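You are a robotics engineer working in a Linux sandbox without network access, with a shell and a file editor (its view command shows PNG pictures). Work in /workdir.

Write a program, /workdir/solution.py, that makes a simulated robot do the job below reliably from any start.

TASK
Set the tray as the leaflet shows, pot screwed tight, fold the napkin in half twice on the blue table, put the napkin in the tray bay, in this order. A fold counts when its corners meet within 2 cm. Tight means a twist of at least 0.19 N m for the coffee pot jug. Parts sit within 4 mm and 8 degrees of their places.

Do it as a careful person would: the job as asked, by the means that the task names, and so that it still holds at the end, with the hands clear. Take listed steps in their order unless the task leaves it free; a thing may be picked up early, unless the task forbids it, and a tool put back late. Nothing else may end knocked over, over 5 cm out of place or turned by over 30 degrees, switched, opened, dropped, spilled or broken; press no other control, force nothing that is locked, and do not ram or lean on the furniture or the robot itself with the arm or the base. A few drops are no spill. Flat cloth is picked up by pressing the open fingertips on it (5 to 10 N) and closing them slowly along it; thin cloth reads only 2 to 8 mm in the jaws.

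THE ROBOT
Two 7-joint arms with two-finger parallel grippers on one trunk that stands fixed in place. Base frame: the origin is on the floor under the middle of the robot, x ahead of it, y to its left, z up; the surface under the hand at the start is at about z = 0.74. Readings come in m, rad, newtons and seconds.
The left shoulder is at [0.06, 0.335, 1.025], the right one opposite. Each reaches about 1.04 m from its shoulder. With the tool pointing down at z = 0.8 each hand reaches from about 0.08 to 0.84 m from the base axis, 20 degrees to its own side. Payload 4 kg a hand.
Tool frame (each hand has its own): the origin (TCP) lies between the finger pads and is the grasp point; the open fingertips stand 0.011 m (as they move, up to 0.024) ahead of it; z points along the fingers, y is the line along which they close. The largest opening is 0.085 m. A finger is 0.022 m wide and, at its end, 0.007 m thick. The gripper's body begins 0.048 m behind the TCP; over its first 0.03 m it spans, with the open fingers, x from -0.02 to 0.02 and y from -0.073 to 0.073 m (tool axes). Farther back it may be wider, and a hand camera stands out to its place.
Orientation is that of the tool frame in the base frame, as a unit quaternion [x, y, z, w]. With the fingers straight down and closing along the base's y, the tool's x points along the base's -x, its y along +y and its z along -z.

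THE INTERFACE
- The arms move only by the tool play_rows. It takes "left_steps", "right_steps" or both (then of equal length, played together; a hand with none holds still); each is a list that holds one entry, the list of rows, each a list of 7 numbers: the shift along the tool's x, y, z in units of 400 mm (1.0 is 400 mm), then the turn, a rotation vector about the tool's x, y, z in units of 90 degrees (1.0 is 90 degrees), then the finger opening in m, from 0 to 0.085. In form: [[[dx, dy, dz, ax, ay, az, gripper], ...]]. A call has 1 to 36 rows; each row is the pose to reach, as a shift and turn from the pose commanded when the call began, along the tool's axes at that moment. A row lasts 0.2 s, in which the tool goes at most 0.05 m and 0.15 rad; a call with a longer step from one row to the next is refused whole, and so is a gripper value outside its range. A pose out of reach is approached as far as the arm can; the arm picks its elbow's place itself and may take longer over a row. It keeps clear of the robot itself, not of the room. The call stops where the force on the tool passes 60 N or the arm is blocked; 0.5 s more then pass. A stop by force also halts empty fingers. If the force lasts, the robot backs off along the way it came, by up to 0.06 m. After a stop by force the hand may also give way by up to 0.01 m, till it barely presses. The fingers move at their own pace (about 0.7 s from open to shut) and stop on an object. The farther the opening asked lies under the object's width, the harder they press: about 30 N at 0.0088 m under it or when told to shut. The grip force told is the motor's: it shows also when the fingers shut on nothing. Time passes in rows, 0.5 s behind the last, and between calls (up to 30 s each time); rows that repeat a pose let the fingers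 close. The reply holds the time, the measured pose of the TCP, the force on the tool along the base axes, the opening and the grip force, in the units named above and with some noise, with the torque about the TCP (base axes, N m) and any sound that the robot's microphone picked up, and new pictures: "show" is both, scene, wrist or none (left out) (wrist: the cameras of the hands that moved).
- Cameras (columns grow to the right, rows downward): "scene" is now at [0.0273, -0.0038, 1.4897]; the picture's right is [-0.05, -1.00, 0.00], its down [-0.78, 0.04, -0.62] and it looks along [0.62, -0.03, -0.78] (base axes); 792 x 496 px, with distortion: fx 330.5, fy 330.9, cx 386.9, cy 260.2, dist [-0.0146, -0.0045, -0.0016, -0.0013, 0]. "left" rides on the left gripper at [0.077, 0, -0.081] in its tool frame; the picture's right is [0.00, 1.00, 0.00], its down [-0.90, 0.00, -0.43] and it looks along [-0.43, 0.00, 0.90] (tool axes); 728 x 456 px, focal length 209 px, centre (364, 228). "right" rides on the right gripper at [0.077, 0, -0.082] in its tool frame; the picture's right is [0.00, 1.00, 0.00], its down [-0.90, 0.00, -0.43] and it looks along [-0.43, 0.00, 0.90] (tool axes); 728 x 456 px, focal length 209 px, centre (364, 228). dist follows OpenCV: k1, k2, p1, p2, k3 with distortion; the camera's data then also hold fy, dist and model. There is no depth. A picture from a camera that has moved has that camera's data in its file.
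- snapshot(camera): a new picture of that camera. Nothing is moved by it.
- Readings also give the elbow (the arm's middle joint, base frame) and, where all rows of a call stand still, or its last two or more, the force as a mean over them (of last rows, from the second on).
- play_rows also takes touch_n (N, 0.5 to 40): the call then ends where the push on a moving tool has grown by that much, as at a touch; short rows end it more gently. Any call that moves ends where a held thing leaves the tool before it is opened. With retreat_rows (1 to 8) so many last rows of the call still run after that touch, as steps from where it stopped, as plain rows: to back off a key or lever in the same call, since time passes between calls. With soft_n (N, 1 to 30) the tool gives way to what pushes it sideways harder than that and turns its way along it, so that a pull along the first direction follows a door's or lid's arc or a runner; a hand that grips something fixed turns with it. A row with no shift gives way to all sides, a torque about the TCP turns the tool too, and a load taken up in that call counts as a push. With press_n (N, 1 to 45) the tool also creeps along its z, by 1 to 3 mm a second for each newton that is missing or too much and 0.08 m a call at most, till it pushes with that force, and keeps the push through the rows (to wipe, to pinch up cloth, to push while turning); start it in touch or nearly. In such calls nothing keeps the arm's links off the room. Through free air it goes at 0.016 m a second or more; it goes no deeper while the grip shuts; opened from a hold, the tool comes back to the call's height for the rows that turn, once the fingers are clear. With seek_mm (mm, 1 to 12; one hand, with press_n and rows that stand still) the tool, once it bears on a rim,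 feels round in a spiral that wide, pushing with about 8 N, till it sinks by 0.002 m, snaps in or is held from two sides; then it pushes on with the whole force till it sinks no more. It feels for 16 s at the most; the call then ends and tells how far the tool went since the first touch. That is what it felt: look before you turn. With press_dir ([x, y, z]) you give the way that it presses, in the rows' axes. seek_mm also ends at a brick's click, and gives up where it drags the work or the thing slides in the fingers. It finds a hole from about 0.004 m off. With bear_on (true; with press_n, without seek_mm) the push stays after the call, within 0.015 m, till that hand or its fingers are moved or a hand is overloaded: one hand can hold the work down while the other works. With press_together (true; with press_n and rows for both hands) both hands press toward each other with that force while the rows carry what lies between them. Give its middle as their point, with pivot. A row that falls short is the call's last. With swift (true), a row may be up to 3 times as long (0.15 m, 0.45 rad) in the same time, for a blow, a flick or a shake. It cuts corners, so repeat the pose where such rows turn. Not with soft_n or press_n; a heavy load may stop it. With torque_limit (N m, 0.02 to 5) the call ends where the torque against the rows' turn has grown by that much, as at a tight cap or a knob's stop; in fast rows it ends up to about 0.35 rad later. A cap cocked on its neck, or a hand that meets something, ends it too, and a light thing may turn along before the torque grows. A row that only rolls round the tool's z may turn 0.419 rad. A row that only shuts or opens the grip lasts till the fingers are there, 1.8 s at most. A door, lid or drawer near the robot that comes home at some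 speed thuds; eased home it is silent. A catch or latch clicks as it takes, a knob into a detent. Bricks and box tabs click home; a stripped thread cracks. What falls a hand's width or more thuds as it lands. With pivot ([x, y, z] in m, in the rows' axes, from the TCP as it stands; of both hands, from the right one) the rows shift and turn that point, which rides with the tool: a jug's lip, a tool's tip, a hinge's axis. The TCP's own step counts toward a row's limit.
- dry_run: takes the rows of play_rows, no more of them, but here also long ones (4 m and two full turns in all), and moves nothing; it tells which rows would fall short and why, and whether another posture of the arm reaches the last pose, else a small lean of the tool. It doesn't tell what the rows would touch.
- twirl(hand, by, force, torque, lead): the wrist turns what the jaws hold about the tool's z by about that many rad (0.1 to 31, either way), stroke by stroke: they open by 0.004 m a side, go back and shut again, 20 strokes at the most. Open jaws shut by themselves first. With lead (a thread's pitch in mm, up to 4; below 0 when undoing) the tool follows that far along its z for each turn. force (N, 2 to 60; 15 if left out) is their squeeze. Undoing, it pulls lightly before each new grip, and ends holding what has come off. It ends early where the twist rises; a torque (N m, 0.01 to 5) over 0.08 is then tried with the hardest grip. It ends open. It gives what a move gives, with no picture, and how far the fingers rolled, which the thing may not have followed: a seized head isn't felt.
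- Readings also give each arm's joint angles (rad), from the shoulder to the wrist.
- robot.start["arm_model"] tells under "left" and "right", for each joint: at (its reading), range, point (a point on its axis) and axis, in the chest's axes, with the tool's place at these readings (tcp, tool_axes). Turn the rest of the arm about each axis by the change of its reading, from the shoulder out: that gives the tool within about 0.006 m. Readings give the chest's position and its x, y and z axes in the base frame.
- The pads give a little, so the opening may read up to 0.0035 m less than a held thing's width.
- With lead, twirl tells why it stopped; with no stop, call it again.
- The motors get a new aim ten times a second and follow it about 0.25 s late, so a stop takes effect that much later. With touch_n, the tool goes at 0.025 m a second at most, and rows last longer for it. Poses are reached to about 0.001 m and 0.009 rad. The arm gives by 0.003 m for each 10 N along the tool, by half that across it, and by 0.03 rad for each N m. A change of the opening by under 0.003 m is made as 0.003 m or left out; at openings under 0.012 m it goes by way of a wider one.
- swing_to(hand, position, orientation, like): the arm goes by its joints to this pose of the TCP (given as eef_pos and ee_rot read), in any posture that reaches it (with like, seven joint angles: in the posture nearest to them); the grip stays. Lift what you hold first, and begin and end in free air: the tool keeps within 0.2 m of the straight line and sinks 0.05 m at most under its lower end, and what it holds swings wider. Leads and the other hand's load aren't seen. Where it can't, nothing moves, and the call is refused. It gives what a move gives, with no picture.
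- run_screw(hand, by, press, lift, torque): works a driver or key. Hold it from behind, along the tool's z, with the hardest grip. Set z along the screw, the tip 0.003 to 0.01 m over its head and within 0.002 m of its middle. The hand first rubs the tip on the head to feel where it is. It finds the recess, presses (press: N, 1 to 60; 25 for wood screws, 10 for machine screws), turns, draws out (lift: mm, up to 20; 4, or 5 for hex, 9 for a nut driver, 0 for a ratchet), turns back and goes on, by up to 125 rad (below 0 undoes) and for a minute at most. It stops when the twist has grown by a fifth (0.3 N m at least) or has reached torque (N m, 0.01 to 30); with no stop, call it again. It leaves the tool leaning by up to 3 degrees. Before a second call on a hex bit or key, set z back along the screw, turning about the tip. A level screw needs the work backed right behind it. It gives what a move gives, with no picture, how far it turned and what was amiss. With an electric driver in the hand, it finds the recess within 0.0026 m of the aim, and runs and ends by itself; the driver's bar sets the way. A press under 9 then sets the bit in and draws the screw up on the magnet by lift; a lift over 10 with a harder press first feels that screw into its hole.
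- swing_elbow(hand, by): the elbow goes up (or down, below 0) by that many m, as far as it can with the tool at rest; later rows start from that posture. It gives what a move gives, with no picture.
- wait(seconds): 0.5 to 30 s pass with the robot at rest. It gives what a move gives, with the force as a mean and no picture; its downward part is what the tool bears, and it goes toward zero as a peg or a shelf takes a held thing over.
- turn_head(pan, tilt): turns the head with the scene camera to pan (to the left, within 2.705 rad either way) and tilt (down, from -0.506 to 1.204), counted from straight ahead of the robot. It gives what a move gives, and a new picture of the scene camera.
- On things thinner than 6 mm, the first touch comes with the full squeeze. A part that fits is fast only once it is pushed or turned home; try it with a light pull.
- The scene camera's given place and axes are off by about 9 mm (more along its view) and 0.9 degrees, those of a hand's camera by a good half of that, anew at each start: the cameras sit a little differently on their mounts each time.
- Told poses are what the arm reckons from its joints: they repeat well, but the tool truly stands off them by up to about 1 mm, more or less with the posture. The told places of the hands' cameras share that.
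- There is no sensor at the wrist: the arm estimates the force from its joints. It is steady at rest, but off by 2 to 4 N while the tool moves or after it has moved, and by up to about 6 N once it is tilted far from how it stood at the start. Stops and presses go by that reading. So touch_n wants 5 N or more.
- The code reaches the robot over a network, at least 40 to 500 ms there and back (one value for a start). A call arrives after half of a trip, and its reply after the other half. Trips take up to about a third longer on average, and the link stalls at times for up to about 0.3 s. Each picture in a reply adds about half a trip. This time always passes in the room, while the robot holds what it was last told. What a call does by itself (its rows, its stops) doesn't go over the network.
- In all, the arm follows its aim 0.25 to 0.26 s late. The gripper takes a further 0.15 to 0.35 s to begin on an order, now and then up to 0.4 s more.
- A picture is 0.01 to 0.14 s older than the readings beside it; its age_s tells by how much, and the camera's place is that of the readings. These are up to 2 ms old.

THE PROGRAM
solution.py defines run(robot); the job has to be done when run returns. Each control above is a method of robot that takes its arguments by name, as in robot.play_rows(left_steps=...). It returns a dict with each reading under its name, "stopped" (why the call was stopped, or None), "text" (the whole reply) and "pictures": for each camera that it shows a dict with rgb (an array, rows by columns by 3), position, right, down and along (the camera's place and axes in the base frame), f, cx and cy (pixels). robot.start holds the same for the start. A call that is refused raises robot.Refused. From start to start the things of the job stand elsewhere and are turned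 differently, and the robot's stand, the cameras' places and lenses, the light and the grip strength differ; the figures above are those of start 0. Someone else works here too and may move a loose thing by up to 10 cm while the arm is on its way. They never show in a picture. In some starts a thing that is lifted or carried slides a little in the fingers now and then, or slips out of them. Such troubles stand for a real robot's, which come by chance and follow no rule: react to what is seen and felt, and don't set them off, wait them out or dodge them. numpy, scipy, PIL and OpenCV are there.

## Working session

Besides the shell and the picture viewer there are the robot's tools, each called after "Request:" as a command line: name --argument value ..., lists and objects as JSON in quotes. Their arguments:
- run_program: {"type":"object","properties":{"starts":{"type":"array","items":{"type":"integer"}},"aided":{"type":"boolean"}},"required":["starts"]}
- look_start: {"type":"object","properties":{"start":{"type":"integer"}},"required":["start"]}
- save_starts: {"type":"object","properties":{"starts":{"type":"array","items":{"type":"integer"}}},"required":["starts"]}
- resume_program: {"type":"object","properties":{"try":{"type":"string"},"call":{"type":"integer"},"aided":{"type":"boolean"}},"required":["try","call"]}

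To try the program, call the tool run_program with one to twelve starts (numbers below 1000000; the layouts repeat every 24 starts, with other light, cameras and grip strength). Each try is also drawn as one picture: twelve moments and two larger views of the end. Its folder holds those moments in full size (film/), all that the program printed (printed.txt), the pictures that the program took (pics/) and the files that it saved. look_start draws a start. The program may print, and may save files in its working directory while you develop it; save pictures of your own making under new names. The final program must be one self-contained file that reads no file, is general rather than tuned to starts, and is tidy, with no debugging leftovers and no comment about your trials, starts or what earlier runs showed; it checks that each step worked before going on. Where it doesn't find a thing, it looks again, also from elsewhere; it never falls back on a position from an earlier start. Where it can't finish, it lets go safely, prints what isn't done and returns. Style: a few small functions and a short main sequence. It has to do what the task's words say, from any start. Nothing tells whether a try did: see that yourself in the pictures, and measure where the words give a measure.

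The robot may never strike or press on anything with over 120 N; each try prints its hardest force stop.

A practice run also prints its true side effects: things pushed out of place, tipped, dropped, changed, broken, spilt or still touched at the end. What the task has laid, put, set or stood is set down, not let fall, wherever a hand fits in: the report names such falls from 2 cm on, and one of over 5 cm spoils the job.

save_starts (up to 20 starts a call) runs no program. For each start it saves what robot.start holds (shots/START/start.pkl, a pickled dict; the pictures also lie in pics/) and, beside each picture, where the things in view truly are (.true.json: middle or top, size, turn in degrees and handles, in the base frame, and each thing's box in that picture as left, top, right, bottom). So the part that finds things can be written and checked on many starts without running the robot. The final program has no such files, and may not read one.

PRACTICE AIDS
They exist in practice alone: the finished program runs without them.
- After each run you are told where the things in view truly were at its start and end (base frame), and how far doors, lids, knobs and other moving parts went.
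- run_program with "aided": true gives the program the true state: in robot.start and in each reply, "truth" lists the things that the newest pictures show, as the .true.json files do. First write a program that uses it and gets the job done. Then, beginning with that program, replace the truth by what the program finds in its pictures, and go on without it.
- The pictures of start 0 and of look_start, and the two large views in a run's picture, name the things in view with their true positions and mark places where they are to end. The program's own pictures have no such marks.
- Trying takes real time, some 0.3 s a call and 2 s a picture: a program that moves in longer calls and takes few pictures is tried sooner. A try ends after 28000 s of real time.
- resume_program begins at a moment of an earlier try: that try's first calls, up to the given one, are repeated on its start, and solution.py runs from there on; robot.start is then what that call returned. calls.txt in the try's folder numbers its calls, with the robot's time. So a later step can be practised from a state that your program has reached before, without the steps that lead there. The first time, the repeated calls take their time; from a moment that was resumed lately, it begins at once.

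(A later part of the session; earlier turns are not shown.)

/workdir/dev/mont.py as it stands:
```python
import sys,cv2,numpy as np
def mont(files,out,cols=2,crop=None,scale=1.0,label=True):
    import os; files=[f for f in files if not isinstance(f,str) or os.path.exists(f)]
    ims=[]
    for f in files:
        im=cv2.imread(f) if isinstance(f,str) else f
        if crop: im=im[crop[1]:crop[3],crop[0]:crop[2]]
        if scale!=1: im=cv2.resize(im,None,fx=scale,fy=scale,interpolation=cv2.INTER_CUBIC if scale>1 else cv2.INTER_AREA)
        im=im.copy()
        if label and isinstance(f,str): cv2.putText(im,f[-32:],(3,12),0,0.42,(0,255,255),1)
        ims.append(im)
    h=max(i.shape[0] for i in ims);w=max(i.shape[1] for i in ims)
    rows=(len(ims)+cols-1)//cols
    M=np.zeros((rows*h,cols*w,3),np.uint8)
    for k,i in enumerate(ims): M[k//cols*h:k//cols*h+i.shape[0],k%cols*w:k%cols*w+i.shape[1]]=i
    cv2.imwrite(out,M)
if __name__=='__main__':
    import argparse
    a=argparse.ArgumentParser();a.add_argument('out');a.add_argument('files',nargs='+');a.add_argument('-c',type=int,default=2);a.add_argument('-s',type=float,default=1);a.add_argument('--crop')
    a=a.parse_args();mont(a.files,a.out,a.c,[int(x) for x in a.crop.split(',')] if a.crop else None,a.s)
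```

Request:
run_program --starts '[2111,2089,2090,2092,2094,2095,2096,2097]'

```text
start 2111: the program ran to its end; ended at 732 s after 311 calls; force stops 0; side effects: none; picture: runs/084_start2111/film.png
truly, at the start (base frame, m): coffee pot boiler middle [0.787, 0.037, 0.772], turned 13.0 degrees; coffee funnel middle [0.441, -0.157, 0.765], turned 110.0 degrees; filter gasket middle [0.502, -0.226, 0.762], turned -83.0 degrees; coffee pot lid middle [0.68, 0.029, 0.757], turned -69.0 degrees; demitasse middle [0.494, -0.367, 0.762], turned -76.0 degrees; demitasse middle [0.526, -0.503, 0.762], turned 73.0 degrees; blue sugar bowl middle [0.477, 0.078, 0.758], turned -73.0 degrees; sugar bowl lid middle [0.566, 0.023, 0.755], turned 42.0 degrees; coffee pot jug middle [0.47, -0.036, 0.775], turned 83.0 degrees; napkin middle [0.635, 0.305, 0.74], its own corners [[0.463, 0.445, 0.741], [0.495, 0.144, 0.741], [0.797, 0.171, 0.741], [0.765, 0.471, 0.742]], 100% lying open; blue table top [0.765, 0.0, 0.74], turned -90.0 degrees; tray bay top [0.67, -0.332, 0.745], turned -90.0 degrees; funnel rest middle [0.498, -0.191, 0.759], turned -83.0 degrees; coffee tray middle [0.67, -0.25, 0.75], turned -90.0 degrees
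truly, at the end (base frame, m): coffee pot boiler middle [0.723, -0.111, 0.778], turned -148.0 degrees; coffee pot lid middle [0.723, -0.111, 0.884], turned -170.0 degrees; demitasse middle [0.609, -0.102, 0.768], turned -55.0 degrees; demitasse middle [0.609, -0.181, 0.768], turned 124.0 degrees; blue sugar bowl middle [0.737, -0.187, 0.764], turned -43.0 degrees; sugar bowl lid middle [0.738, -0.186, 0.79], turned 87.0 degrees; coffee pot jug middle [0.724, -0.121, 0.838], turned -88.0 degrees; napkin middle [0.68, -0.329, 0.757], its own corners [[0.618, -0.42, 0.754], [0.591, -0.408, 0.748], [0.594, -0.404, 0.747], [0.737, -0.231, 0.766]], 25% lying open; blue table top [0.765, 0.0, 0.74], turned -90.0 degrees; tray bay top [0.67, -0.332, 0.745], turned -90.0 degrees; coffee tray middle [0.671, -0.25, 0.75], turned -90.0 degrees; funnel rest middle [0.498, -0.191, 0.759], turned -83.0 degrees; coffee tray leaflet middle [0.945, -0.312, 0.873], turned -92.0 degrees

start 2089: the program ran to its end; ended at 558 s after 287 calls; force stops 0; side effects: none; picture: runs/084_start2089/film.png
truly, at the start (base frame, m): coffee pot boiler middle [0.785, 0.073, 0.772], turned -69.0 degrees; coffee funnel middle [0.477, -0.16, 0.779], turned -94.0 degrees; filter gasket middle [0.472, -0.23, 0.762], turned -94.0 degrees; coffee pot lid middle [0.684, 0.039, 0.757], turned -86.0 degrees; demitasse middle [0.499, -0.344, 0.762], turned -148.0 degrees; demitasse middle [0.492, -0.431, 0.762], turned 122.0 degrees; blue sugar bowl middle [0.485, 0.039, 0.758], turned -88.0 degrees; sugar bowl lid middle [0.588, 0.067, 0.755], turned 145.0 degrees; coffee pot jug middle [0.481, -0.056, 0.775], turned 4.0 degrees; napkin middle [0.599, 0.327, 0.74],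 its own corners [[0.412, 0.447, 0.741], [0.477, 0.152, 0.741], [0.775, 0.211, 0.741], [0.71, 0.506, 0.742]], 100% lying open; blue table top [0.765, 0.0, 0.74], turned -90.0 degrees; tray bay top [0.67, -0.332, 0.745], turned -90.0 degrees; funnel rest middle [0.474, -0.195, 0.759], turned -94.0 degrees; coffee tray middle [0.67, -0.25, 0.75], turned -90.0 degrees
truly, at the end (base frame, m): coffee pot boiler middle [0.722, -0.111, 0.778], turned -160.0 degrees; coffee pot lid middle [0.722, -0.111, 0.884], turned 176.0 degrees; demitasse middle [0.61, -0.1, 0.768], turned -127.0 degrees; demitasse middle [0.609, -0.182, 0.768], turned 162.0 degrees; blue sugar bowl middle [0.737, -0.186, 0.764], turned -58.0 degrees; sugar bowl lid middle [0.737, -0.186, 0.79], turned 165.0 degrees; coffee pot jug middle [0.723, -0.121, 0.838], turned -87.0 degrees; napkin middle [0.665, -0.35, 0.75], its own corners [[0.589, -0.41, 0.748], [0.589, -0.412, 0.748], [0.595, -0.409, 0.747], [0.603, -0.418, 0.751]], 25% lying open; blue table top [0.765, 0.0, 0.74], turned -90.0 degrees; tray bay top [0.67, -0.331, 0.745], turned -90.0 degrees; coffee tray middle [0.671, -0.249, 0.75], turned -90.0 degrees; funnel rest middle [0.474, -0.195, 0.759], turned -94.0 degrees; coffee tray leaflet middle [0.908, -0.218, 0.873], turned -91.0 degrees

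start 2090: the program ran to its end; ended at 536 s after 285 calls; force stops 0; side effects: none; picture: runs/084_start2090/film.png
truly, at the start (base frame, m): coffee pot boiler middle [0.703, 0.123, 0.772], turned -106.0 degrees; coffee funnel middle [0.445, -0.117, 0.765], turned -4.0 degrees; filter gasket middle [0.41, -0.194, 0.762], turned -89.0 degrees; coffee pot lid middle [0.6, 0.07, 0.757], turned -90.0 degrees; demitasse middle [0.424, -0.275, 0.762], turned -94.0 degrees; demitasse middle [0.419, -0.346, 0.762], turned -2.0 degrees; blue sugar bowl middle [0.447, 0.119, 0.758], turned -54.0 degrees; sugar bowl lid middle [0.522, 0.14, 0.755], turned -95.0 degrees; coffee pot jug middle [0.422, 0.011, 0.775], turned -155.0 degrees; napkin middle [0.539, 0.376, 0.74], its own corners [[0.402, 0.551, 0.741], [0.366, 0.251, 0.741], [0.667, 0.208, 0.741], [0.703, 0.508, 0.742]], 100% lying open; blue table top [0.715, 0.05, 0.74], turned -90.0 degrees; tray bay top [0.62, -0.282, 0.745], turned -90.0 degrees; funnel rest middle [0.41, -0.159, 0.759], turned -89.0 degrees; coffee tray middle [0.62, -0.2, 0.75], turned -90.0 degrees
truly, at the end (base frame, m): coffee pot boiler middle [0.673, -0.062, 0.778], turned -42.0 degrees; coffee pot lid middle [0.673, -0.062, 0.884], turned 152.0 degrees; demitasse middle [0.56, -0.05, 0.768], turned -114.0 degrees; demitasse middle [0.559, -0.132, 0.768], turned -3.0 degrees; blue sugar bowl middle [0.688, -0.136, 0.764], turned -32.0 degrees; sugar bowl lid middle [0.688, -0.136, 0.79], turned -85.0 degrees; coffee pot jug middle [0.673, -0.072, 0.838], turned -91.0 degrees; napkin middle [0.616, -0.297, 0.752], its own corners [[0.546, -0.376, 0.749], [0.546, -0.37, 0.747], [0.551, -0.366, 0.747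], [0.553, -0.365, 0.755]], 26% lying open; blue table top [0.715, 0.05, 0.74], turned -90.0 degrees; tray bay top [0.621, -0.281, 0.745], turned -90.0 degrees; coffee tray middle [0.621, -0.199, 0.75], turned -90.0 degrees; funnel rest middle [0.41, -0.159, 0.759], turned -89.0 degrees; coffee tray leaflet middle [0.889, -0.183, 0.873], turned -89.0 degrees

start 2092: the program ran to its end; ended at 556 s after 286 calls; force stops 0; side effects: none; picture: runs/084_start2092/film.png
truly, at the start (base frame, m): coffee pot boiler middle [0.702, -0.025, 0.772], turned -80.0 degrees; coffee funnel middle [0.523, -0.033, 0.765], turned 0.0 degrees; filter gasket middle [0.457, -0.351, 0.762], turned -83.0 degrees; coffee pot lid middle [0.605, -0.033, 0.757], turned -92.0 degrees; demitasse middle [0.429, -0.601, 0.762], turned 44.0 degrees; demitasse middle [0.407, -0.434, 0.762], turned -42.0 degrees; blue sugar bowl middle [0.402, 0.029, 0.758], turned -92.0 degrees; sugar bowl lid middle [0.604, 0.043, 0.755], turned 86.0 degrees; coffee pot jug middle [0.413, -0.094, 0.775], turned -115.0 degrees; napkin middle [0.547, 0.244, 0.74], its own corners [[0.394, 0.404, 0.741], [0.387, 0.102, 0.741], [0.691, 0.09, 0.741], [0.697, 0.392, 0.742]], 100% lying open; blue table top [0.715, -0.05, 0.74], turned -90.0 degrees; tray bay top [0.62, -0.382, 0.745], turned -90.0 degrees; funnel rest middle [0.452, -0.316, 0.759], turned -83.0 degrees; coffee tray middle [0.62, -0.3, 0.75], turned -90.0 degrees
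truly, at the end (base frame, m): coffee pot boiler middle [0.674, -0.161, 0.778], turned -50.0 degrees; coffee pot lid middle [0.675, -0.162, 0.884], turned 165.0 degrees; demitasse middle [0.558, -0.232, 0.768], turned 113.0 degrees; demitasse middle [0.559, -0.151, 0.768], turned 28.0 degrees; blue sugar bowl middle [0.687, -0.237, 0.764], turned -72.0 degrees; sugar bowl lid middle [0.688, -0.237, 0.79], turned 119.0 degrees; coffee pot jug middle [0.674, -0.172, 0.838], turned -86.0 degrees; napkin middle [0.617, -0.392, 0.754], its own corners [[0.543, -0.468, 0.748], [0.543, -0.461, 0.747], [0.549, -0.459, 0.747], [0.551, -0.457, 0.752]], 24% lying open; blue table top [0.715, -0.05, 0.74], turned -90.0 degrees; tray bay top [0.62, -0.382, 0.745], turned -90.0 degrees; coffee tray middle [0.621, -0.3, 0.75], turned -90.0 degrees; funnel rest middle [0.452, -0.316, 0.759], turned -83.0 degrees; coffee tray leaflet middle [0.91, -0.174, 0.873], turned -85.0 degrees

start 2094: the program ran to its end; ended at 616 s after 290 calls; force stops 0; side effects: none; picture: runs/084_start2094/film.png
truly, at the start (base frame, m): coffee pot boiler middle [0.769, -0.034, 0.772], turned 70.0 degrees; coffee funnel middle [0.68, 0.073, 0.765], turned -24.0 degrees; filter gasket middle [0.47, -0.267, 0.762], turned -86.0 degrees; coffee pot lid middle [0.658, -0.022, 0.757], turned -96.0 degrees; demitasse middle [0.497, -0.379, 0.762], turned 135.0 degrees; demitasse middle [0.53, -0.546, 0.762], turned 37.0 degrees; blue sugar bowl middle [0.449, 0.052, 0.758], turned -5.0 degrees; sugar bowl lid middle [0.572, 0.013, 0.755], turned 155.0 degrees; coffee pot jug middle [0.463, -0.073, 0.775], turned 90.0 degrees; napkin middle [0.624, 0.297, 0.74], its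 own corners [[0.495, 0.477, 0.741], [0.446, 0.179, 0.741], [0.745, 0.124, 0.741], [0.794, 0.422, 0.742]], 100% lying open; blue table top [0.765, -0.05, 0.74], turned -90.0 degrees; tray bay top [0.67, -0.382, 0.745], turned -90.0 degrees; funnel rest middle [0.468, -0.232, 0.759], turned -86.0 degrees; coffee tray middle [0.67, -0.3, 0.75], turned -90.0 degrees
truly, at the end (base frame, m): coffee pot boiler middle [0.723, -0.162, 0.778], turned -88.0 degrees; coffee pot lid middle [0.723, -0.162, 0.884], turned 150.0 degrees; demitasse middle [0.61, -0.151, 0.768], turned 165.0 degrees; demitasse middle [0.608, -0.232, 0.768], turned 87.0 degrees; blue sugar bowl middle [0.738, -0.236, 0.764], turned 27.0 degrees; sugar bowl lid middle [0.738, -0.237, 0.79], turned -176.0 degrees; coffee pot jug middle [0.723, -0.172, 0.838], turned -87.0 degrees; napkin middle [0.656, -0.403, 0.755], its own corners [[0.585, -0.459, 0.75], [0.585, -0.47, 0.751], [0.586, -0.471, 0.75], [0.591, -0.464, 0.753]], 23% lying open; blue table top [0.765, -0.05, 0.74], turned -90.0 degrees; tray bay top [0.67, -0.382, 0.745], turned -90.0 degrees; coffee tray middle [0.671, -0.3, 0.75], turned -90.0 degrees; funnel rest middle [0.468, -0.232, 0.759], turned -86.0 degrees; coffee tray leaflet middle [0.942, -0.305, 0.873], turned -94.0 degrees

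start 2095: the program ran to its end; ended at 613 s after 327 calls; force stops 0; side effects: none; picture: runs/084_start2095/film.png
truly, at the start (base frame, m): coffee pot boiler middle [0.771, 0.101, 0.772], turned 6.0 degrees; coffee funnel middle [0.436, -0.121, 0.765], turned -21.0 degrees; filter gasket middle [0.486, -0.186, 0.762], turned -90.0 degrees; coffee pot lid middle [0.616, 0.077, 0.757], turned -95.0 degrees; demitasse middle [0.485, -0.318, 0.762], turned -1.0 degrees; demitasse middle [0.556, -0.485, 0.762], turned -76.0 degrees; blue sugar bowl middle [0.444, 0.143, 0.758], turned 109.0 degrees; sugar bowl lid middle [0.538, 0.146, 0.755], turned -93.0 degrees; coffee pot jug middle [0.495, 0.015, 0.775], turned 93.0 degrees; napkin middle [0.647, 0.371, 0.74], its own corners [[0.46, 0.49, 0.741], [0.526, 0.195, 0.741], [0.824, 0.256, 0.741], [0.758, 0.551, 0.742]], 100% lying open; blue table top [0.765, 0.05, 0.74], turned -90.0 degrees; tray bay top [0.67, -0.282, 0.745], turned -90.0 degrees; funnel rest middle [0.486, -0.151, 0.759], turned -90.0 degrees; coffee tray middle [0.67, -0.2, 0.75], turned -90.0 degrees
truly, at the end (base frame, m): coffee pot boiler middle [0.722, -0.061, 0.778], turned -158.0 degrees; coffee pot lid middle [0.722, -0.061, 0.884], turned 146.0 degrees; demitasse middle [0.609, -0.05, 0.768], turned 29.0 degrees; demitasse middle [0.608, -0.13, 0.768], turned -26.0 degrees; blue sugar bowl middle [0.737, -0.136, 0.764], turned 128.0 degrees; sugar bowl lid middle [0.738, -0.136, 0.79], turned -82.0 degrees; coffee pot jug middle [0.722, -0.071, 0.838], turned -91.0 degrees; napkin middle [0.663, -0.295, 0.753], its own corners [[0.591, -0.363, 0.747], [0.596, -0.363, 0.747], [0.607, -0.361, 0.747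], [0.598, -0.364, 0.751]], 24% lying open; blue table top [0.765, 0.05, 0.74], turned -90.0 degrees; tray bay top [0.67, -0.282, 0.745], turned -90.0 degrees; coffee tray middle [0.67, -0.2, 0.75], turned -90.0 degrees; funnel rest middle [0.486, -0.151, 0.759], turned -90.0 degrees; coffee tray leaflet middle [0.986, -0.077, 0.873], turned -85.0 degrees

start 2096: the program ran to its end; ended at 600 s after 327 calls; force stops 0; side effects: none; picture: runs/084_start2096/film.png
truly, at the start (base frame, m): coffee pot boiler middle [0.826, 0.125, 0.772], turned 18.0 degrees; coffee funnel middle [0.487, -0.127, 0.779], turned -99.0 degrees; filter gasket middle [0.476, -0.196, 0.762], turned -99.0 degrees; coffee pot lid middle [0.698, 0.064, 0.757], turned -103.0 degrees; demitasse middle [0.464, -0.272, 0.762], turned -2.0 degrees; demitasse middle [0.592, -0.517, 0.762], turned 144.0 degrees; blue sugar bowl middle [0.482, 0.154, 0.758], turned -94.0 degrees; sugar bowl lid middle [0.577, 0.095, 0.755], turned -22.0 degrees; coffee pot jug middle [0.451, 0.01, 0.775], turned -115.0 degrees; napkin middle [0.634, 0.382, 0.74], its own corners [[0.453, 0.509, 0.741], [0.505, 0.212, 0.741], [0.805, 0.259, 0.741], [0.753, 0.557, 0.742]], 100% lying open; blue table top [0.765, 0.05, 0.74], turned -90.0 degrees; tray bay top [0.67, -0.282, 0.745], turned -90.0 degrees; funnel rest middle [0.482, -0.162, 0.759], turned -99.0 degrees; coffee tray middle [0.67, -0.2, 0.75], turned -90.0 degrees
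truly, at the end (base frame, m): coffee pot boiler middle [0.723, -0.062, 0.778], turned 53.0 degrees; coffee pot lid middle [0.724, -0.062, 0.884], turned -174.0 degrees; demitasse middle [0.61, -0.051, 0.768], turned 19.0 degrees; demitasse middle [0.609, -0.131, 0.768], turned -166.0 degrees; blue sugar bowl middle [0.737, -0.137, 0.764], turned -72.0 degrees; sugar bowl lid middle [0.738, -0.137, 0.79], turned -2.0 degrees; coffee pot jug middle [0.724, -0.072, 0.838], turned -89.0 degrees; napkin middle [0.657, -0.297, 0.757], its own corners [[0.59, -0.366, 0.759], [0.59, -0.362, 0.756], [0.596, -0.363, 0.756], [0.598, -0.365, 0.764]], 22% lying open; blue table top [0.765, 0.05, 0.74], turned -90.0 degrees; tray bay top [0.671, -0.282, 0.745], turned -90.0 degrees; coffee tray middle [0.671, -0.2, 0.75], turned -90.0 degrees; funnel rest middle [0.482, -0.162, 0.759], turned -99.0 degrees; coffee tray leaflet middle [0.976, -0.172, 0.873], turned -83.0 degrees

start 2097: the program ran to its end; ended at 647 s after 327 calls; force stops 0; side effects: none; picture: runs/084_start2097/film.png
truly, at the start (base frame, m): coffee pot boiler middle [0.831, 0.083, 0.772], turned 160.0 degrees; coffee funnel middle [0.455, -0.442, 0.765], turned -136.0 degrees; filter gasket middle [0.478, -0.179, 0.762], turned -86.0 degrees; coffee pot lid middle [0.708, 0.08, 0.757], turned -99.0 degrees; demitasse middle [0.455, -0.279, 0.762], turned -72.0 degrees; demitasse middle [0.503, -0.361, 0.762], turned -79.0 degrees; blue sugar bowl middle [0.556, 0.132, 0.758], turned -89.0 degrees; sugar bowl lid middle [0.607, 0.037, 0.755], turned 84.0 degrees; coffee pot jug middle [0.479, 0.002, 0.775], turned 90.0 degrees; napkin middle [0.669, 0.37, 0.74], its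 own corners [[0.477, 0.481, 0.741], [0.556, 0.189, 0.741], [0.85, 0.263, 0.741], [0.772, 0.554, 0.742]], 100% lying open; blue table top [0.765, 0.05, 0.74], turned -90.0 degrees; tray bay top [0.67, -0.282, 0.745], turned -90.0 degrees; funnel rest middle [0.476, -0.144, 0.759], turned -86.0 degrees; coffee tray middle [0.67, -0.2, 0.75], turned -90.0 degrees
truly, at the end (base frame, m): coffee pot boiler middle [0.722, -0.061, 0.778], turned -6.0 degrees; coffee pot lid middle [0.722, -0.061, 0.884], turned 150.0 degrees; demitasse middle [0.609, -0.052, 0.768], turned -52.0 degrees; demitasse middle [0.608, -0.132, 0.768], turned -47.0 degrees; blue sugar bowl middle [0.736, -0.137, 0.764], turned -59.0 degrees; sugar bowl lid middle [0.737, -0.137, 0.79], turned 73.0 degrees; coffee pot jug middle [0.722, -0.071, 0.838], turned -90.0 degrees; napkin middle [0.663, -0.304, 0.75], its own corners [[0.587, -0.367, 0.748], [0.586, -0.364, 0.748], [0.59, -0.361, 0.747], [0.595, -0.369, 0.753]], 25% lying open; blue table top [0.765, 0.05, 0.74], turned -90.0 degrees; tray bay top [0.67, -0.282, 0.745], turned -90.0 degrees; coffee tray middle [0.67, -0.2, 0.75], turned -90.0 degrees; funnel rest middle [0.476, -0.144, 0.759], turned -86.0 degrees; coffee tray leaflet middle [0.954, -0.218, 0.873], turned -97.0 degrees
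```

```bash
cd /workdir; rm -f v/m.png; python dev/mont.py v/m.png $(ls runs/084_start2111/pics/*.png | tail -4) $(ls runs/084_start2096/pics/*.png | tail -2) -c 2 -s 1; tail -42 runs/084_start2111/calls.txt | tr '\n' ';'; echo; tail -32 runs/084_start2089/calls.txt | tr '\n' ';'
```

```text
270 604.6 s snapshot;271 606.5 s play_rows;272 608.5 s play_rows;273 613.7 s play_rows;274 615.6 s play_rows;275 618.6 s play_rows;276 623.5 s play_rows;277 626.7 s play_rows;278 628.8 s play_rows;279 631.1 s play_rows;280 631.6 s snapshot;281 634.3 s play_rows;282 634.7 s snapshot;283 643.8 s swing_to;284 645.7 s play_rows;285 649.4 s play_rows;286 652.4 s play_rows;287 660.5 s play_rows;288 664.9 s play_rows;289 673.1 s play_rows;290 676.1 s play_rows;291 678.5 s play_rows;292 680.0 s play_rows;293 681.2 s play_rows;294 683.2 s play_rows;295 684.8 s play_rows;296 685.3 s snapshot;297 689.8 s swing_to;298 691.3 s play_rows;299 695.2 s play_rows;300 698.2 s play_rows;301 701.9 s play_rows;302 705.9 s play_rows;303 710.4 s play_rows;304 715.2 s play_rows;305 719.2 s play_rows;306 724.2 s play_rows;307 725.8 s play_rows;308 726.9 s play_rows;309 728.9 s play_rows;310 730.6 s play_rows;311 731.1 s snapshot;
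256 471.1 s snapshot;257 474.1 s play_rows;258 474.2 s snapshot;259 482.1 s swing_to;260 483.6 s play_rows;261 487.1 s play_rows;262 489.7 s play_rows;263 497.5 s play_rows;264 502.3 s play_rows;265 505.6 s play_rows;266 508.9 s play_rows;267 511.0 s play_rows;268 512.2 s play_rows;269 513.0 s play_rows;270 514.6 s play_rows;271 515.8 s play_rows;272 515.9 s snapshot;273 520.0 s swing_to;274 521.1 s play_rows;275 524.5 s play_rows;276 527.1 s play_rows;277 530.6 s play_rows;278 534.4 s play_rows;279 539.0 s play_rows;280 543.4 s play_rows;281 547.9 s play_rows;282 552.6 s play_rows;283 553.8 s play_rows;284 554.6 s play_rows;285 556.2 s play_rows;286 557.7 s play_rows;287 557.8 s snapshot;
```

View /workdir/v/m.png

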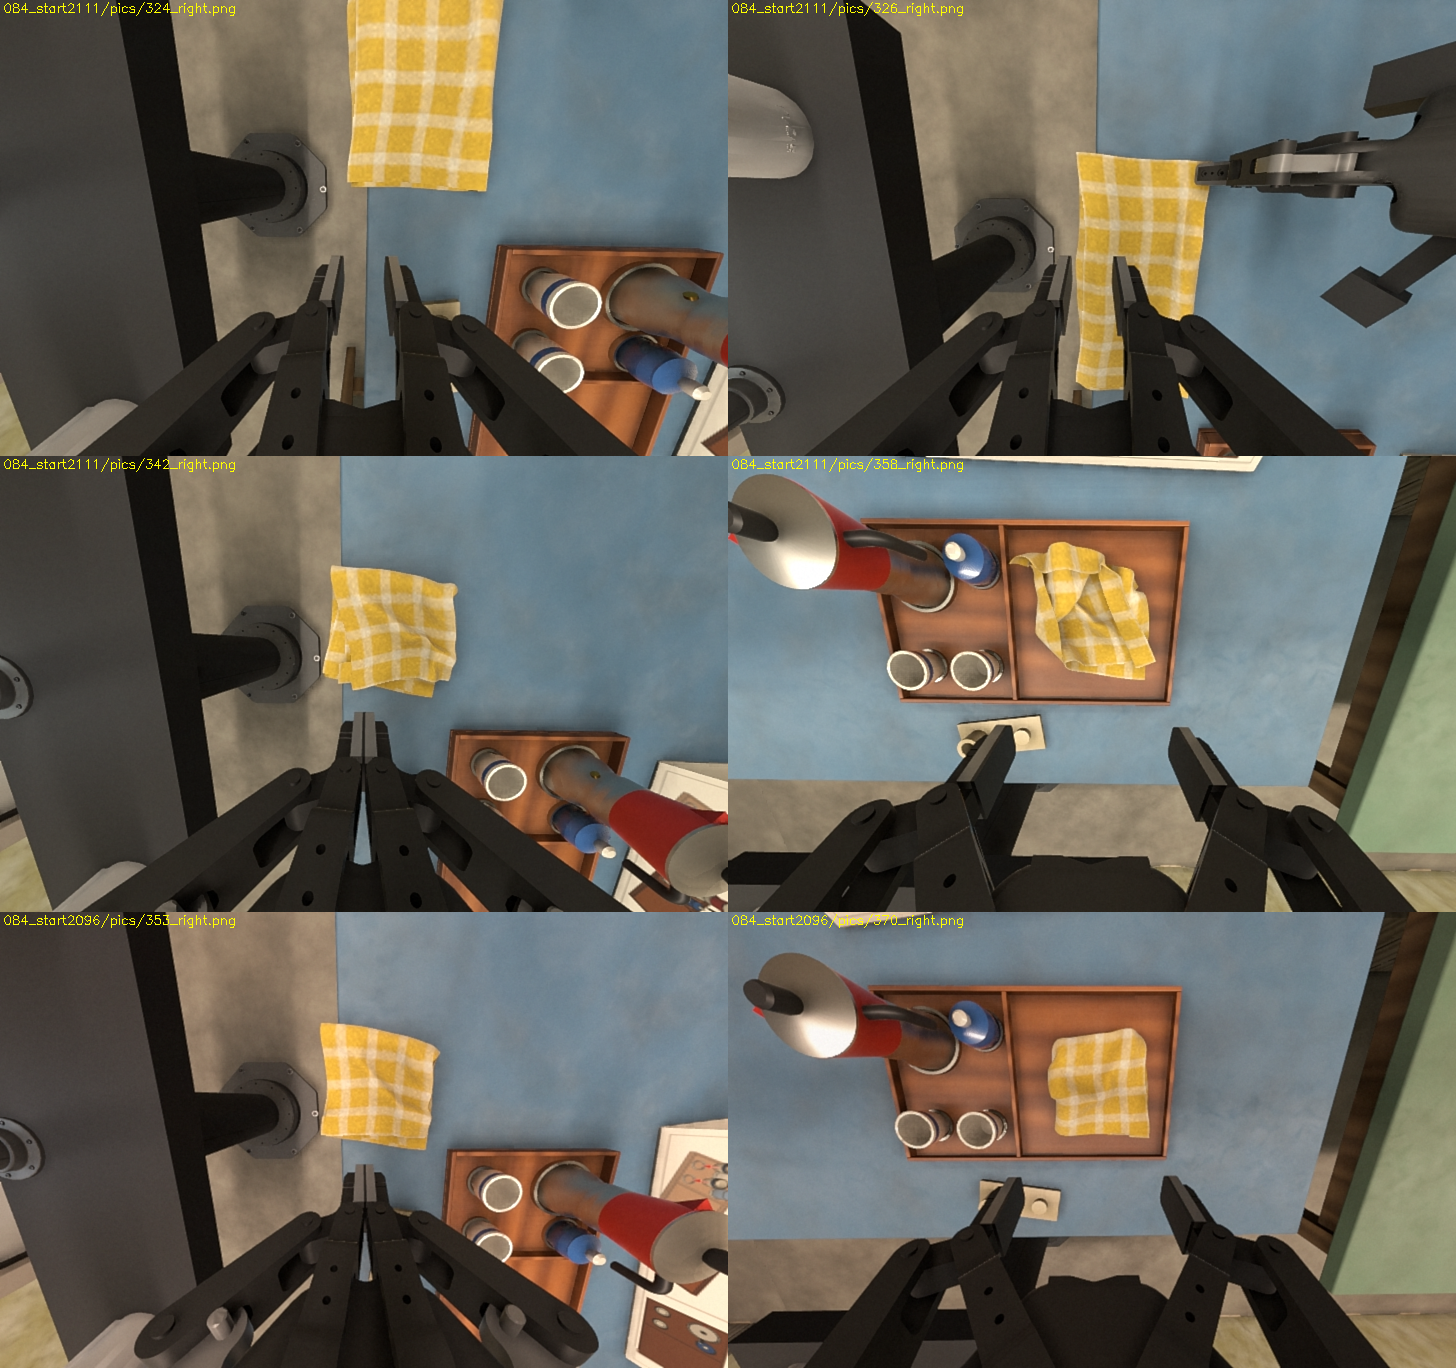

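```bash
cd /workdir; ls; cat dev/sub.py; cat release.sh; cat src/g_napkin.py
```

```text
build.sh
dev
pics
release.sh
release_052.py
release_058.py
release_070.py
release_082.py
release_084.py
runs
shots
solution.py
src
src_old1
src_old2
src_old3
src_old4
src_old5
start0
v
def sub(f,*pairs):
    s=open(f'/workdir/src/{f}.py').read()
    for a,b in zip(pairs[::2],pairs[1::2]):
        assert s.count(a)==1,(f,a,s.count(a)); s=s.replace(a,b)
    open(f'/workdir/src/{f}.py','w').write(s)
def swap(f,start,end,new):
    s=open(f'/workdir/src/{f}.py').read(); a=s.index(start); b=s.index(end,a+1) if end else len(s)
    open(f'/workdir/src/{f}.py','w').write(s[:a]+new+s[b:])
#!/bin/bash
cd /workdir; cat src/{a_base,b_kinds,c_plan,d_view,e_table,f_tray,g_napkin,h_main}.py | grep -v '^ *log(' | sed -E 's/; check\(.*$//' > solution.py
python -c "import solution"; grep -n 'LAST\|log(\|check(' solution.py | grep -v 'np.log'; awk 'length > 120 {print FILENAME": "FNR": "length}' solution.py; wc -l solution.py; python -m pyflakes solution.py 2>/dev/null
# ---------------------------------------------------------------- the napkin

def napkin_corners(views, middle, height):
    """The far left, near left, near right and far right corners of the napkin's outline; None if it does not show."""
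    cells = lattice(level(middle, TABLE + height), (0.36, 0.36, 0), 0.0015)[:, :, 0]
    yellow = np.any([(tints @ [0.3, -1, -1] > 0.25) & (tints[..., 2] < -0.5)
                     for tints in (view.tints(cells) for view in views)], 0)
    cloth = cells[largest_patch(ndimage.binary_closing(ndimage.binary_opening(yellow), np.ones((13, 13))))]
    if len(cloth) < 3000:
        return None
    heading = wrap(np.radians(cv2.minAreaRect(np.float32(cloth[:, :2]))[2]), np.pi / 2)
    corners = []
    for ways in toward(heading + np.pi / 2 * np.add.outer(range(4), [0, 1])):
        spans = cloth @ ways.T
        near = abs(spans - spans[spans.sum(1).argmax()]).max(1) < 0.025
        corners.append((spans[near].max(0) + 0.0005) @ ways)
    return np.array(corners)


def find_napkin(arms, middle, height=0.002):
    """The napkin's corners as these hands see them, from where they are or else from farther off."""
    for _ in range(3):
        corners = napkin_corners([View(arm) for arm in arms], middle, height)
        if corners is not None:
            return corners
        move({arm: [(arm.p + 0.05 * UP - 0.03 * X, arm.R, arm.grip)] for arm in arms})
    raise Failed("the napkin is not to be seen")


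def by_tips(tips, axes, grips):
    """The tool's poses that put its fingertips at these places, with the same or as many axes and openings."""
    tips = np.reshape(tips, (-1, 3))
    axes, grips = np.broadcast_to(axes, (len(tips), 3, 3)), np.broadcast_to(grips, len(tips))
    return [(tip - R[:, 2] * tip_reach(grip), R, grip) for tip, R, grip in zip(tips, axes, grips)]


def slide_napkin(arm, table, corners, goal):
    """Presses the open fingertips on the flat napkin and draws it to the goal, square to the table."""
    middle, yaw = corners.mean(0), bearing(corners[0] + corners[3] - corners[1] - corners[2])
    lead = 0.11 * unit(goal - middle)
    R = facing(wrap(bearing(lead) + 0.8, np.pi) - 0.8, 0)
    travel(arm, *by_tips(middle + lead + 0.79 * UP, R, OPEN)[0], table.posts())
    arm.go(arm.p - (arm.tip[2] - 0.745) * UP, step=0.02)
    move({arm: [(arm.p, arm.R, OPEN)] * 3}, press_n=5)
    shares = line(0, 1, 30)
    spins = turn(-yaw * np.outer(shares, UP))
    tips = middle + np.outer(shares, goal - middle) + spins @ (arm.tip - middle)
    move({arm: by_tips(tips, spins @ arm.R, OPEN)}, press_n=5)
    arm.go(arm.p + 0.05 * UP)


def pinch(spots):
    """Pinches up flat cloth with both hands at once. True if both hold it."""
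    for rises in ([0.035], [0.022, 0.012, 0.003, 0.001, 0]):
        move({arm: by_tips(spot + np.outer(np.add(rises, 0.742 + 0.011 * abs(R[2, 0])), UP), R, 0.042)
              for arm, (spot, R) in spots.items()})
    widths = [0.042] * 3 + [*line(0.042, 0.012, 9)] + [0.0] * 2
    move({arm: [(arm.p, arm.R, width) for width in widths] for arm in spots}, press_n=7)
    log('pinch', np.array([arm.width for arm in spots]))
    return all(0.001 < arm.width < 0.007 for arm in spots)


def hoist(arms, shift, spin, count):
    """Lifts held cloth, straight up at first."""
    shares = line(0, 1, count)[:, None]
    move({arm: by_tips(arm.tip + shift * shares ** [2, 2, 1], turn(spin * shares) @ arm.R, 0) for arm in arms})


def lay(arms, way, hang, floor, last):
    """Lays down cloth that hangs so far from the hands, drawing it out along the way, to the height `last`."""
    first = arms[0].tip[2] - floor
    curve = np.r_[line([0, first], [0.01, hang + 0.008], 2), line([0.01, hang + 0.008], [0.055, hang - 0.016], 5),
                  line([0.055, hang - 0.016], [sweep_of(hang, last), last], 12)]
    move({arm: by_tips(level(arm.tip, floor) + curve @ [way, UP], arm.R, 0) for arm in arms})


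def sweep_of(hang, last):
    """How far the hands go along the table while they lay down cloth that hangs so far."""
    return 0.055 + 1.12 * (hang - 0.016 - last)


def let_go(arms, opening=0.024):
    """Opens the fingers a little and draws them off the cloth."""
    poses = {}
    for arm in arms:
        back = arm.tip - 0.035 * arm.R[:, 2]
        tips = [*[arm.tip] * 4, *line(arm.tip, back, 3), back + 0.06 * UP - 0.03 * X]
        poses[arm] = by_tips(tips, arm.R, [0.012, 0.018] + [opening] * 6)
    move(poses)


def sideways(heading, side, lean=0.6):
    """Tool axes with the fingers tipped toward the heading, one under the other, and the camera to that side."""
    return frame(toward(heading + side * np.pi / 2), lean * toward(heading))


def scoop(arm, edge, y, heading, side, layers):
    """Grips all the layers of cloth that hang over the table's edge at this y, with one finger under them."""
    way, R = toward(heading), sideways(heading, side)
    across = R[:, 1] * np.sign(R[2, 1])
    under = np.array([edge - 0.002 - 0.011 * abs(way[1]), y, TABLE])
    out, low, high, half = under - 0.045 * way, -0.03 * UP, 0.005 * UP, across * OPEN / 2
    move({arm: by_tips(out + 0.02 * UP + half, R, OPEN)})
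    for further in (0.002, 0.007, 0.012):
        bite = under + high + (0.002 * layers + further) * way
        tips = np.r_[line(arm.tip - half, out + low, 3), line(out + low, under + low, 3),
                     line(under + low, under + high, 5), line(under + high, bite, 3)]
        move({arm: by_tips(tips + half, R, OPEN)})
        widths = np.r_[np.linspace(0.075, 0.012, 8), 0, 0]
        move({arm: by_tips(bite + np.outer([OPEN, *widths[:-1]], across / 2), R, widths)})
        log('scooped', np.array([arm.width]))
        if 0.0007 * layers < arm.width < 0.008:
            return
        widths = line(0.003, OPEN, 8)
        move({arm: by_tips(bite + np.outer(widths, across / 2), R, widths) + by_tips(under + high + half, R, OPEN)})
    raise Failed("the napkin's corners could not be gripped")


def pat(arm, spot, R):
    """Presses the folded napkin flat near its corners, lightly and with closed fingertips."""
    move({arm: by_tips([spot + 0.06 * UP, spot + 0.02 * UP], R, 0)})
    move({arm: by_tips(spot + 0.003 * UP, R, 0)}, step=0.006)
    arm.go(press_n=4)
    log('pat', arm.tip - spot, arm.force)
    arm.go(arm.p + 0.04 * UP, step=0.01)


def check_size(corners, depth, width, what):
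    sides = norm(corners - np.roll(corners, -1, 0))
    if abs(sides - [depth, width] * 2).max() > 0.035:
        raise Failed(what)


def flip(ends):
    """Turns the held end of the strip over, each hand rolling half a turn on its way to its end (tip, axes)."""
    rows, poses = np.arange(1, 37)[:, None], {}
    marks = [0, 3, 12, 25, 28, 34, 36]
    roll, gone = np.interp(rows, [0, 25], [0, np.pi]), np.interp(rows, marks, [0, 0.07, 0.24, 0.45, 0.62, 0.96, 1])
    rise = np.interp(rows, marks, [0, 0.04, 0.075, 0.095, 0.095, 0.02, 0])
    for arm, (tip, R) in ends.items():
        axis = arm.R[:, 2] * np.sign(arm.R[0, 2])
        rest = turn_between(turn(np.pi * axis) @ arm.R, R)
        tips = arm.tip + (tip - arm.tip) * gone + rise * UP - arm.side * 0.008 * np.sin(roll) * X
        poses[arm] = by_tips(tips, turn(rest * gone) @ turn(roll * axis) @ arm.R, 0)
    return move(poses, swivel=0.149)


def edge_pinches(left, right, corners):
    """Where and how the hands pinch the middles of the napkin's left and right edges."""
    a, b = corners[:2].mean(0), corners[2:].mean(0)
    along = unit(a - b)
    near = 0.0012 * np.cross(UP, along)
    return {left: (a - 0.016 * along + near, frame(-along, 0 * X)),
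            right: (b + 0.016 * along + near, frame(along, 0.2 * along))}


def take_napkin(left, right, table, goal):
    """Pinches the flat napkin at both ends of its middle line, first drawing it nearer if need be."""
    corners = table.napkin
    for arm, place in ((left, [0.5, 0.4, 1.02]), (right, [0.48, -0.08, 1.02])):
        travel(arm, np.array(place), facing(-0.8 * arm.side, 0.1), OPEN, table.posts())
        arm.swing(arm.p, facing(-1.5 * arm.side, 0.1), POSTURE[:6] + [0.8])
    for _ in range(6):
        corners = find_napkin([left, right], corners.mean(0)); check('flat', corners)
        spots = edge_pinches(left, right, corners)
        hovers = {arm: by_tips(spot + 0.87 * UP, R, 0.042) for arm, (spot, R) in spots.items()}
        poses = [(arm, p - drop * UP, R) for arm, [(p, R, _)] in hovers.items() for drop in (0, 0.11)]
        if not all(arm.reaches(p, R) and clearances(p + hand_points(0.042) @ R.T, table.posts()).min() > 0.008
                   for arm, p, R in poses):
            slide_napkin(left, table, corners, goal)
            left.go(level(goal, 1.0) + 0.15 * Y, frame(-Y, 0 * X))
            continue
        for arm, [pose] in hovers.items():
            travel(arm, *pose, table.posts())
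        corners = find_napkin([left, right], corners.mean(0)); check('hover', corners)
        if pinch(edge_pinches(left, right, corners)):
            return
        let_go([left, right], 0.042)
    raise Failed("the napkin could not be pinched up")


def fold_first(left, right, spine):
    """Lifts the napkin by its middle line and lays it down doubled, with the fold's middle at `spine`."""
    arms, span = (left, right), left.tip - right.tip
    hoist(arms, 0.1 * UP - 0.03 * X, 0 * X, 5)
    square = turn(0.15 * Y) @ turn((np.pi / 2 - bearing(span)) * UP)
    start = spine - sweep_of(0.129, 0.008) * X + 0.912 * UP
    move({arm: by_tips(start + arm.side * norm(span) / 2 * Y, square @ arm.R, 0) for arm in arms}, step=0.025)
    lay(arms, X, 0.129, TABLE, 0.008)
    let_go([right])
    move({left: by_tips(left.tip, frame(-Y, -0.5 * X), 0)}, swivel=0.08)


def fold_second(left, right, table, spine):
    """Turns the strip's left end over onto its right end: the left hand has the fold, the right takes the corners."""
    ends = []
    for aside in (-0.205, 0.065):
        right.go(level(spine, 0.88) - 0.115 * X + aside * Y, frame(Y, 0.25 * Y))
        ends.append(find_napkin([right], spine, 0.001))
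    _, held, lying, _ = corners = np.r_[ends[1][:2], ends[0][2:]]; check('strip', corners)
    check_size(corners, 0.14, 0.303, "the napkin's first fold has gone awry")
    # The nearer the table's edge, the more the hand must come in aslant to keep the arm off the trunk.
    slant = np.interp(table.edge, [0.37, 0.455], [0.25, 0.03])
    right.swing(level(spine, 0.87) - 0.16 * X, sideways(slant, -1), like=[0.7, 1.1, -0.9, 1.5, 1.7, 1.1, 2.7])
    scoop(right, table.edge, held[1] - 0.017, slant, -1, 2)
    across = unit(held - lying)
    ahead, heading = np.cross(across, UP), 2 * bearing(across) - np.pi - slant

    def mirrored(tip, further, beyond, height):
        way = 2 * (tip - (held + lying) / 2) @ across + beyond
        return level(tip - way * across + further * ahead, TABLE + height)

    flip({left: (mirrored(left.tip, 0.001, 0.005, 0.016), frame(across, -0.25 * ahead)),
          right: (mirrored(right.tip, 0.005, -0.001, 0.014), sideways(heading, 1))})
    log('flipped', np.array([left.width, right.width]))
    aside = [*[right.tip] * 4, *line(right.tip, right.tip - 0.035 * across + 0.003 * UP, 5)]
    move({left: by_tips([left.tip] * 9, left.R, [0.012, 0.018] + [0.024] * 7), right: by_tips(aside, right.R, 0.012)})
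    let_go([left, right])
    left.go(np.array([0.55, 0.4, 0.95]))
    pat(right, np.array([table.edge + 0.018, lying[1] + 0.025, TABLE]), frame(Y, 0 * X))
    right.go(level(lying, 0.92) + 0.05 * X, frame(Y, 0.25 * Y))
    corners = find_napkin([right], lying); check('square', corners)
    check_size(corners, 0.145, 0.145, "the napkin's second fold has gone awry")
    return corners


def put_in_bay(arm, table):
    """Takes the folded napkin by its four corners and lays it in the tray's bay."""
    corners = table.napkin
    heading = bearing(corners[0] - corners[2])
    way, bay = toward(heading), level(table.bay())
    arm.swing(corners[2] - 0.02 * way + 0.86 * UP, sideways(heading, 1), like=[0.1, 1.25, -1.2, 2.3, 2.2, 1.2, -0.3])
    scoop(arm, table.edge, corners[2, 1] + 0.018, heading, 1, 4)
    hoist([arm], 0.27 * UP + 0.12 * way, 0.18 * np.cross(UP, way), 14)
    way, R = toward(table.heading + np.pi / 4), sideways(table.heading + np.pi / 4, 1, 0.42)
    start = bay + (sweep_of(0.19, 0.014) - 0.073) * way + 0.97 * UP
    move({arm: by_tips([table.edge + 0.04, bay[1], 1.0], R, 0)}, step=0.03)
    move({arm: by_tips(start, R, 0)}, step=0.02)
    lay([arm], -way, 0.19, TRAY_FLOOR, 0.014)
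    let_go([arm], 0.03)
    pat(arm, table.bay() - 0.07 * way, facing(0, 0.1))
    arm.go(bay - 0.07 * X + 0.95 * UP, facing(0, 0.2), OPEN)
    corners = find_napkin([arm], bay, 0.014); check('bay', corners, bay)
    if abs((corners - bay) @ turn(table.heading * UP)).max() > 0.11:
        raise Failed("the napkin does not lie within the bay")


def fold_napkin(left, right, table):
    """Folds the napkin twice, so that its corners end just over the table's front edge."""
    spine = np.array([table.edge + 0.114, max(table.tray[1] + 0.36, 0.16), 0])
    take_napkin(left, right, table, spine + 0.06 * X + 0.01 * Y)
    fold_first(left, right, spine)
    table.napkin = fold_second(left, right, table, spine)
```

```bash
cd /workdir; cat src/h_main.py; grep -n "class View" -A32 src/d_view.py; ls runs | tail -9; d=$(ls -d runs/*084* | head -1); ls $d; ls $d/pics | tail -4
```

```text
# ---------------------------------------------------------------- the job

def give_up(arm):
    """Sets down what the hand holds, lets go and draws back."""
    if arm.holds and arm.width > 0.001:
        arm.go(level(arm.p, min(arm.p[2], TABLE + 0.025)), touch_n=6)
    release(arm, OPEN)


def run(robot):
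    left, right = Arm(robot, "left"), Arm(robot, "right")
    to_do = ["set the tray", "fold the napkin twice", "put the napkin in the bay"]
    try:
        table = Table(left, right)
        set_pot(right, table)
        set_china(right, table)
        to_do.pop(0)
        fold_napkin(left, right, table)
        to_do.pop(0)
        put_in_bay(right, table)
    except (Failed, robot.Refused) as trouble:
        give_up(left)
        give_up(right)
        print(f"Stopped: {trouble}. Not done: {', '.join(to_do)}.")
28:class View:
29-    """A picture from a hand's camera, doubled in size."""
30-
31-    def __init__(self, arm):
32-        picture = arm.robot.snapshot(camera=arm.name)["pictures"][arm.name]
33-        self.arm, self.p, self.R, self.width = arm, arm.p, arm.R, arm.width
34-        self.lens = np.array([[picture["f"], 0, picture["cx"] - 0.5],
35-                              [0, picture["f"], picture["cy"] - 0.5], [0, 0, 0.5]]) + np.outer([0.25, 0.25, 0], UP)
36-        self.told_eye = np.array(picture["position"])
37-        self.told_axes = Rotation.from_matrix(np.column_stack([picture[k] for k in ("right", "down", "along")]))
38-        self.rgb = cv2.resize(picture["rgb"], None, fx=2, fy=2, interpolation=cv2.INTER_CUBIC)[:760]
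39-        logs = np.log(self.rgb[:520:4, ::4].reshape(-1, 3) + 10.0)
40-        blueness = np.where(logs[:, 2] > 4.2, logs[:, 2] - logs[:, 0], -1)
41-        self.table, self.known_edges = np.median(logs[blueness >= np.quantile(blueness, 0.8)], 0), {}
42-        self.mask_fingers()
43-
44-    def mask_fingers(self):
45-        """Marks the pixels that the hand's own fingers do not hide."""
46-        self.clear = np.ones(self.rgb.shape[:2], np.uint8)
47-        for box in hand_boxes(self.width)[:4]:
48-            for half in (1, -1):
49-                corners = np.reshape(np.meshgrid(*box), (3, -1)).T * [1, half, 1]
50-                cv2.fillConvexPoly(self.clear, cv2.convexHull(np.int32(self.pixels(self.p + corners @ self.R.T))), 0)
51-        self.clear = cv2.erode(self.clear, np.ones((9, 9)), borderValue=0)
52-
53-    def camera(self):
54-        """The camera's place and its matrix from directions to pixels, set right by what is known of its mount."""
55-        twist = turn(self.R @ self.arm.twist)
56-        eye = self.p + twist @ (self.told_eye - self.p + self.R @ self.arm.shift)
57-        return eye, self.lens @ (twist @ self.told_axes.as_matrix()).T
58-
59-    def pixels(self, points):
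60-        eye, matrix = self.camera()
083_start1271
084_start2089
084_start2090
084_start2092
084_start2094
084_start2095
084_start2096
084_start2097
084_start2111
calls.txt
film
film.png
pics
printed.txt
solution.py
311_right.json
311_right.png
328_right.json
328_right.png
```

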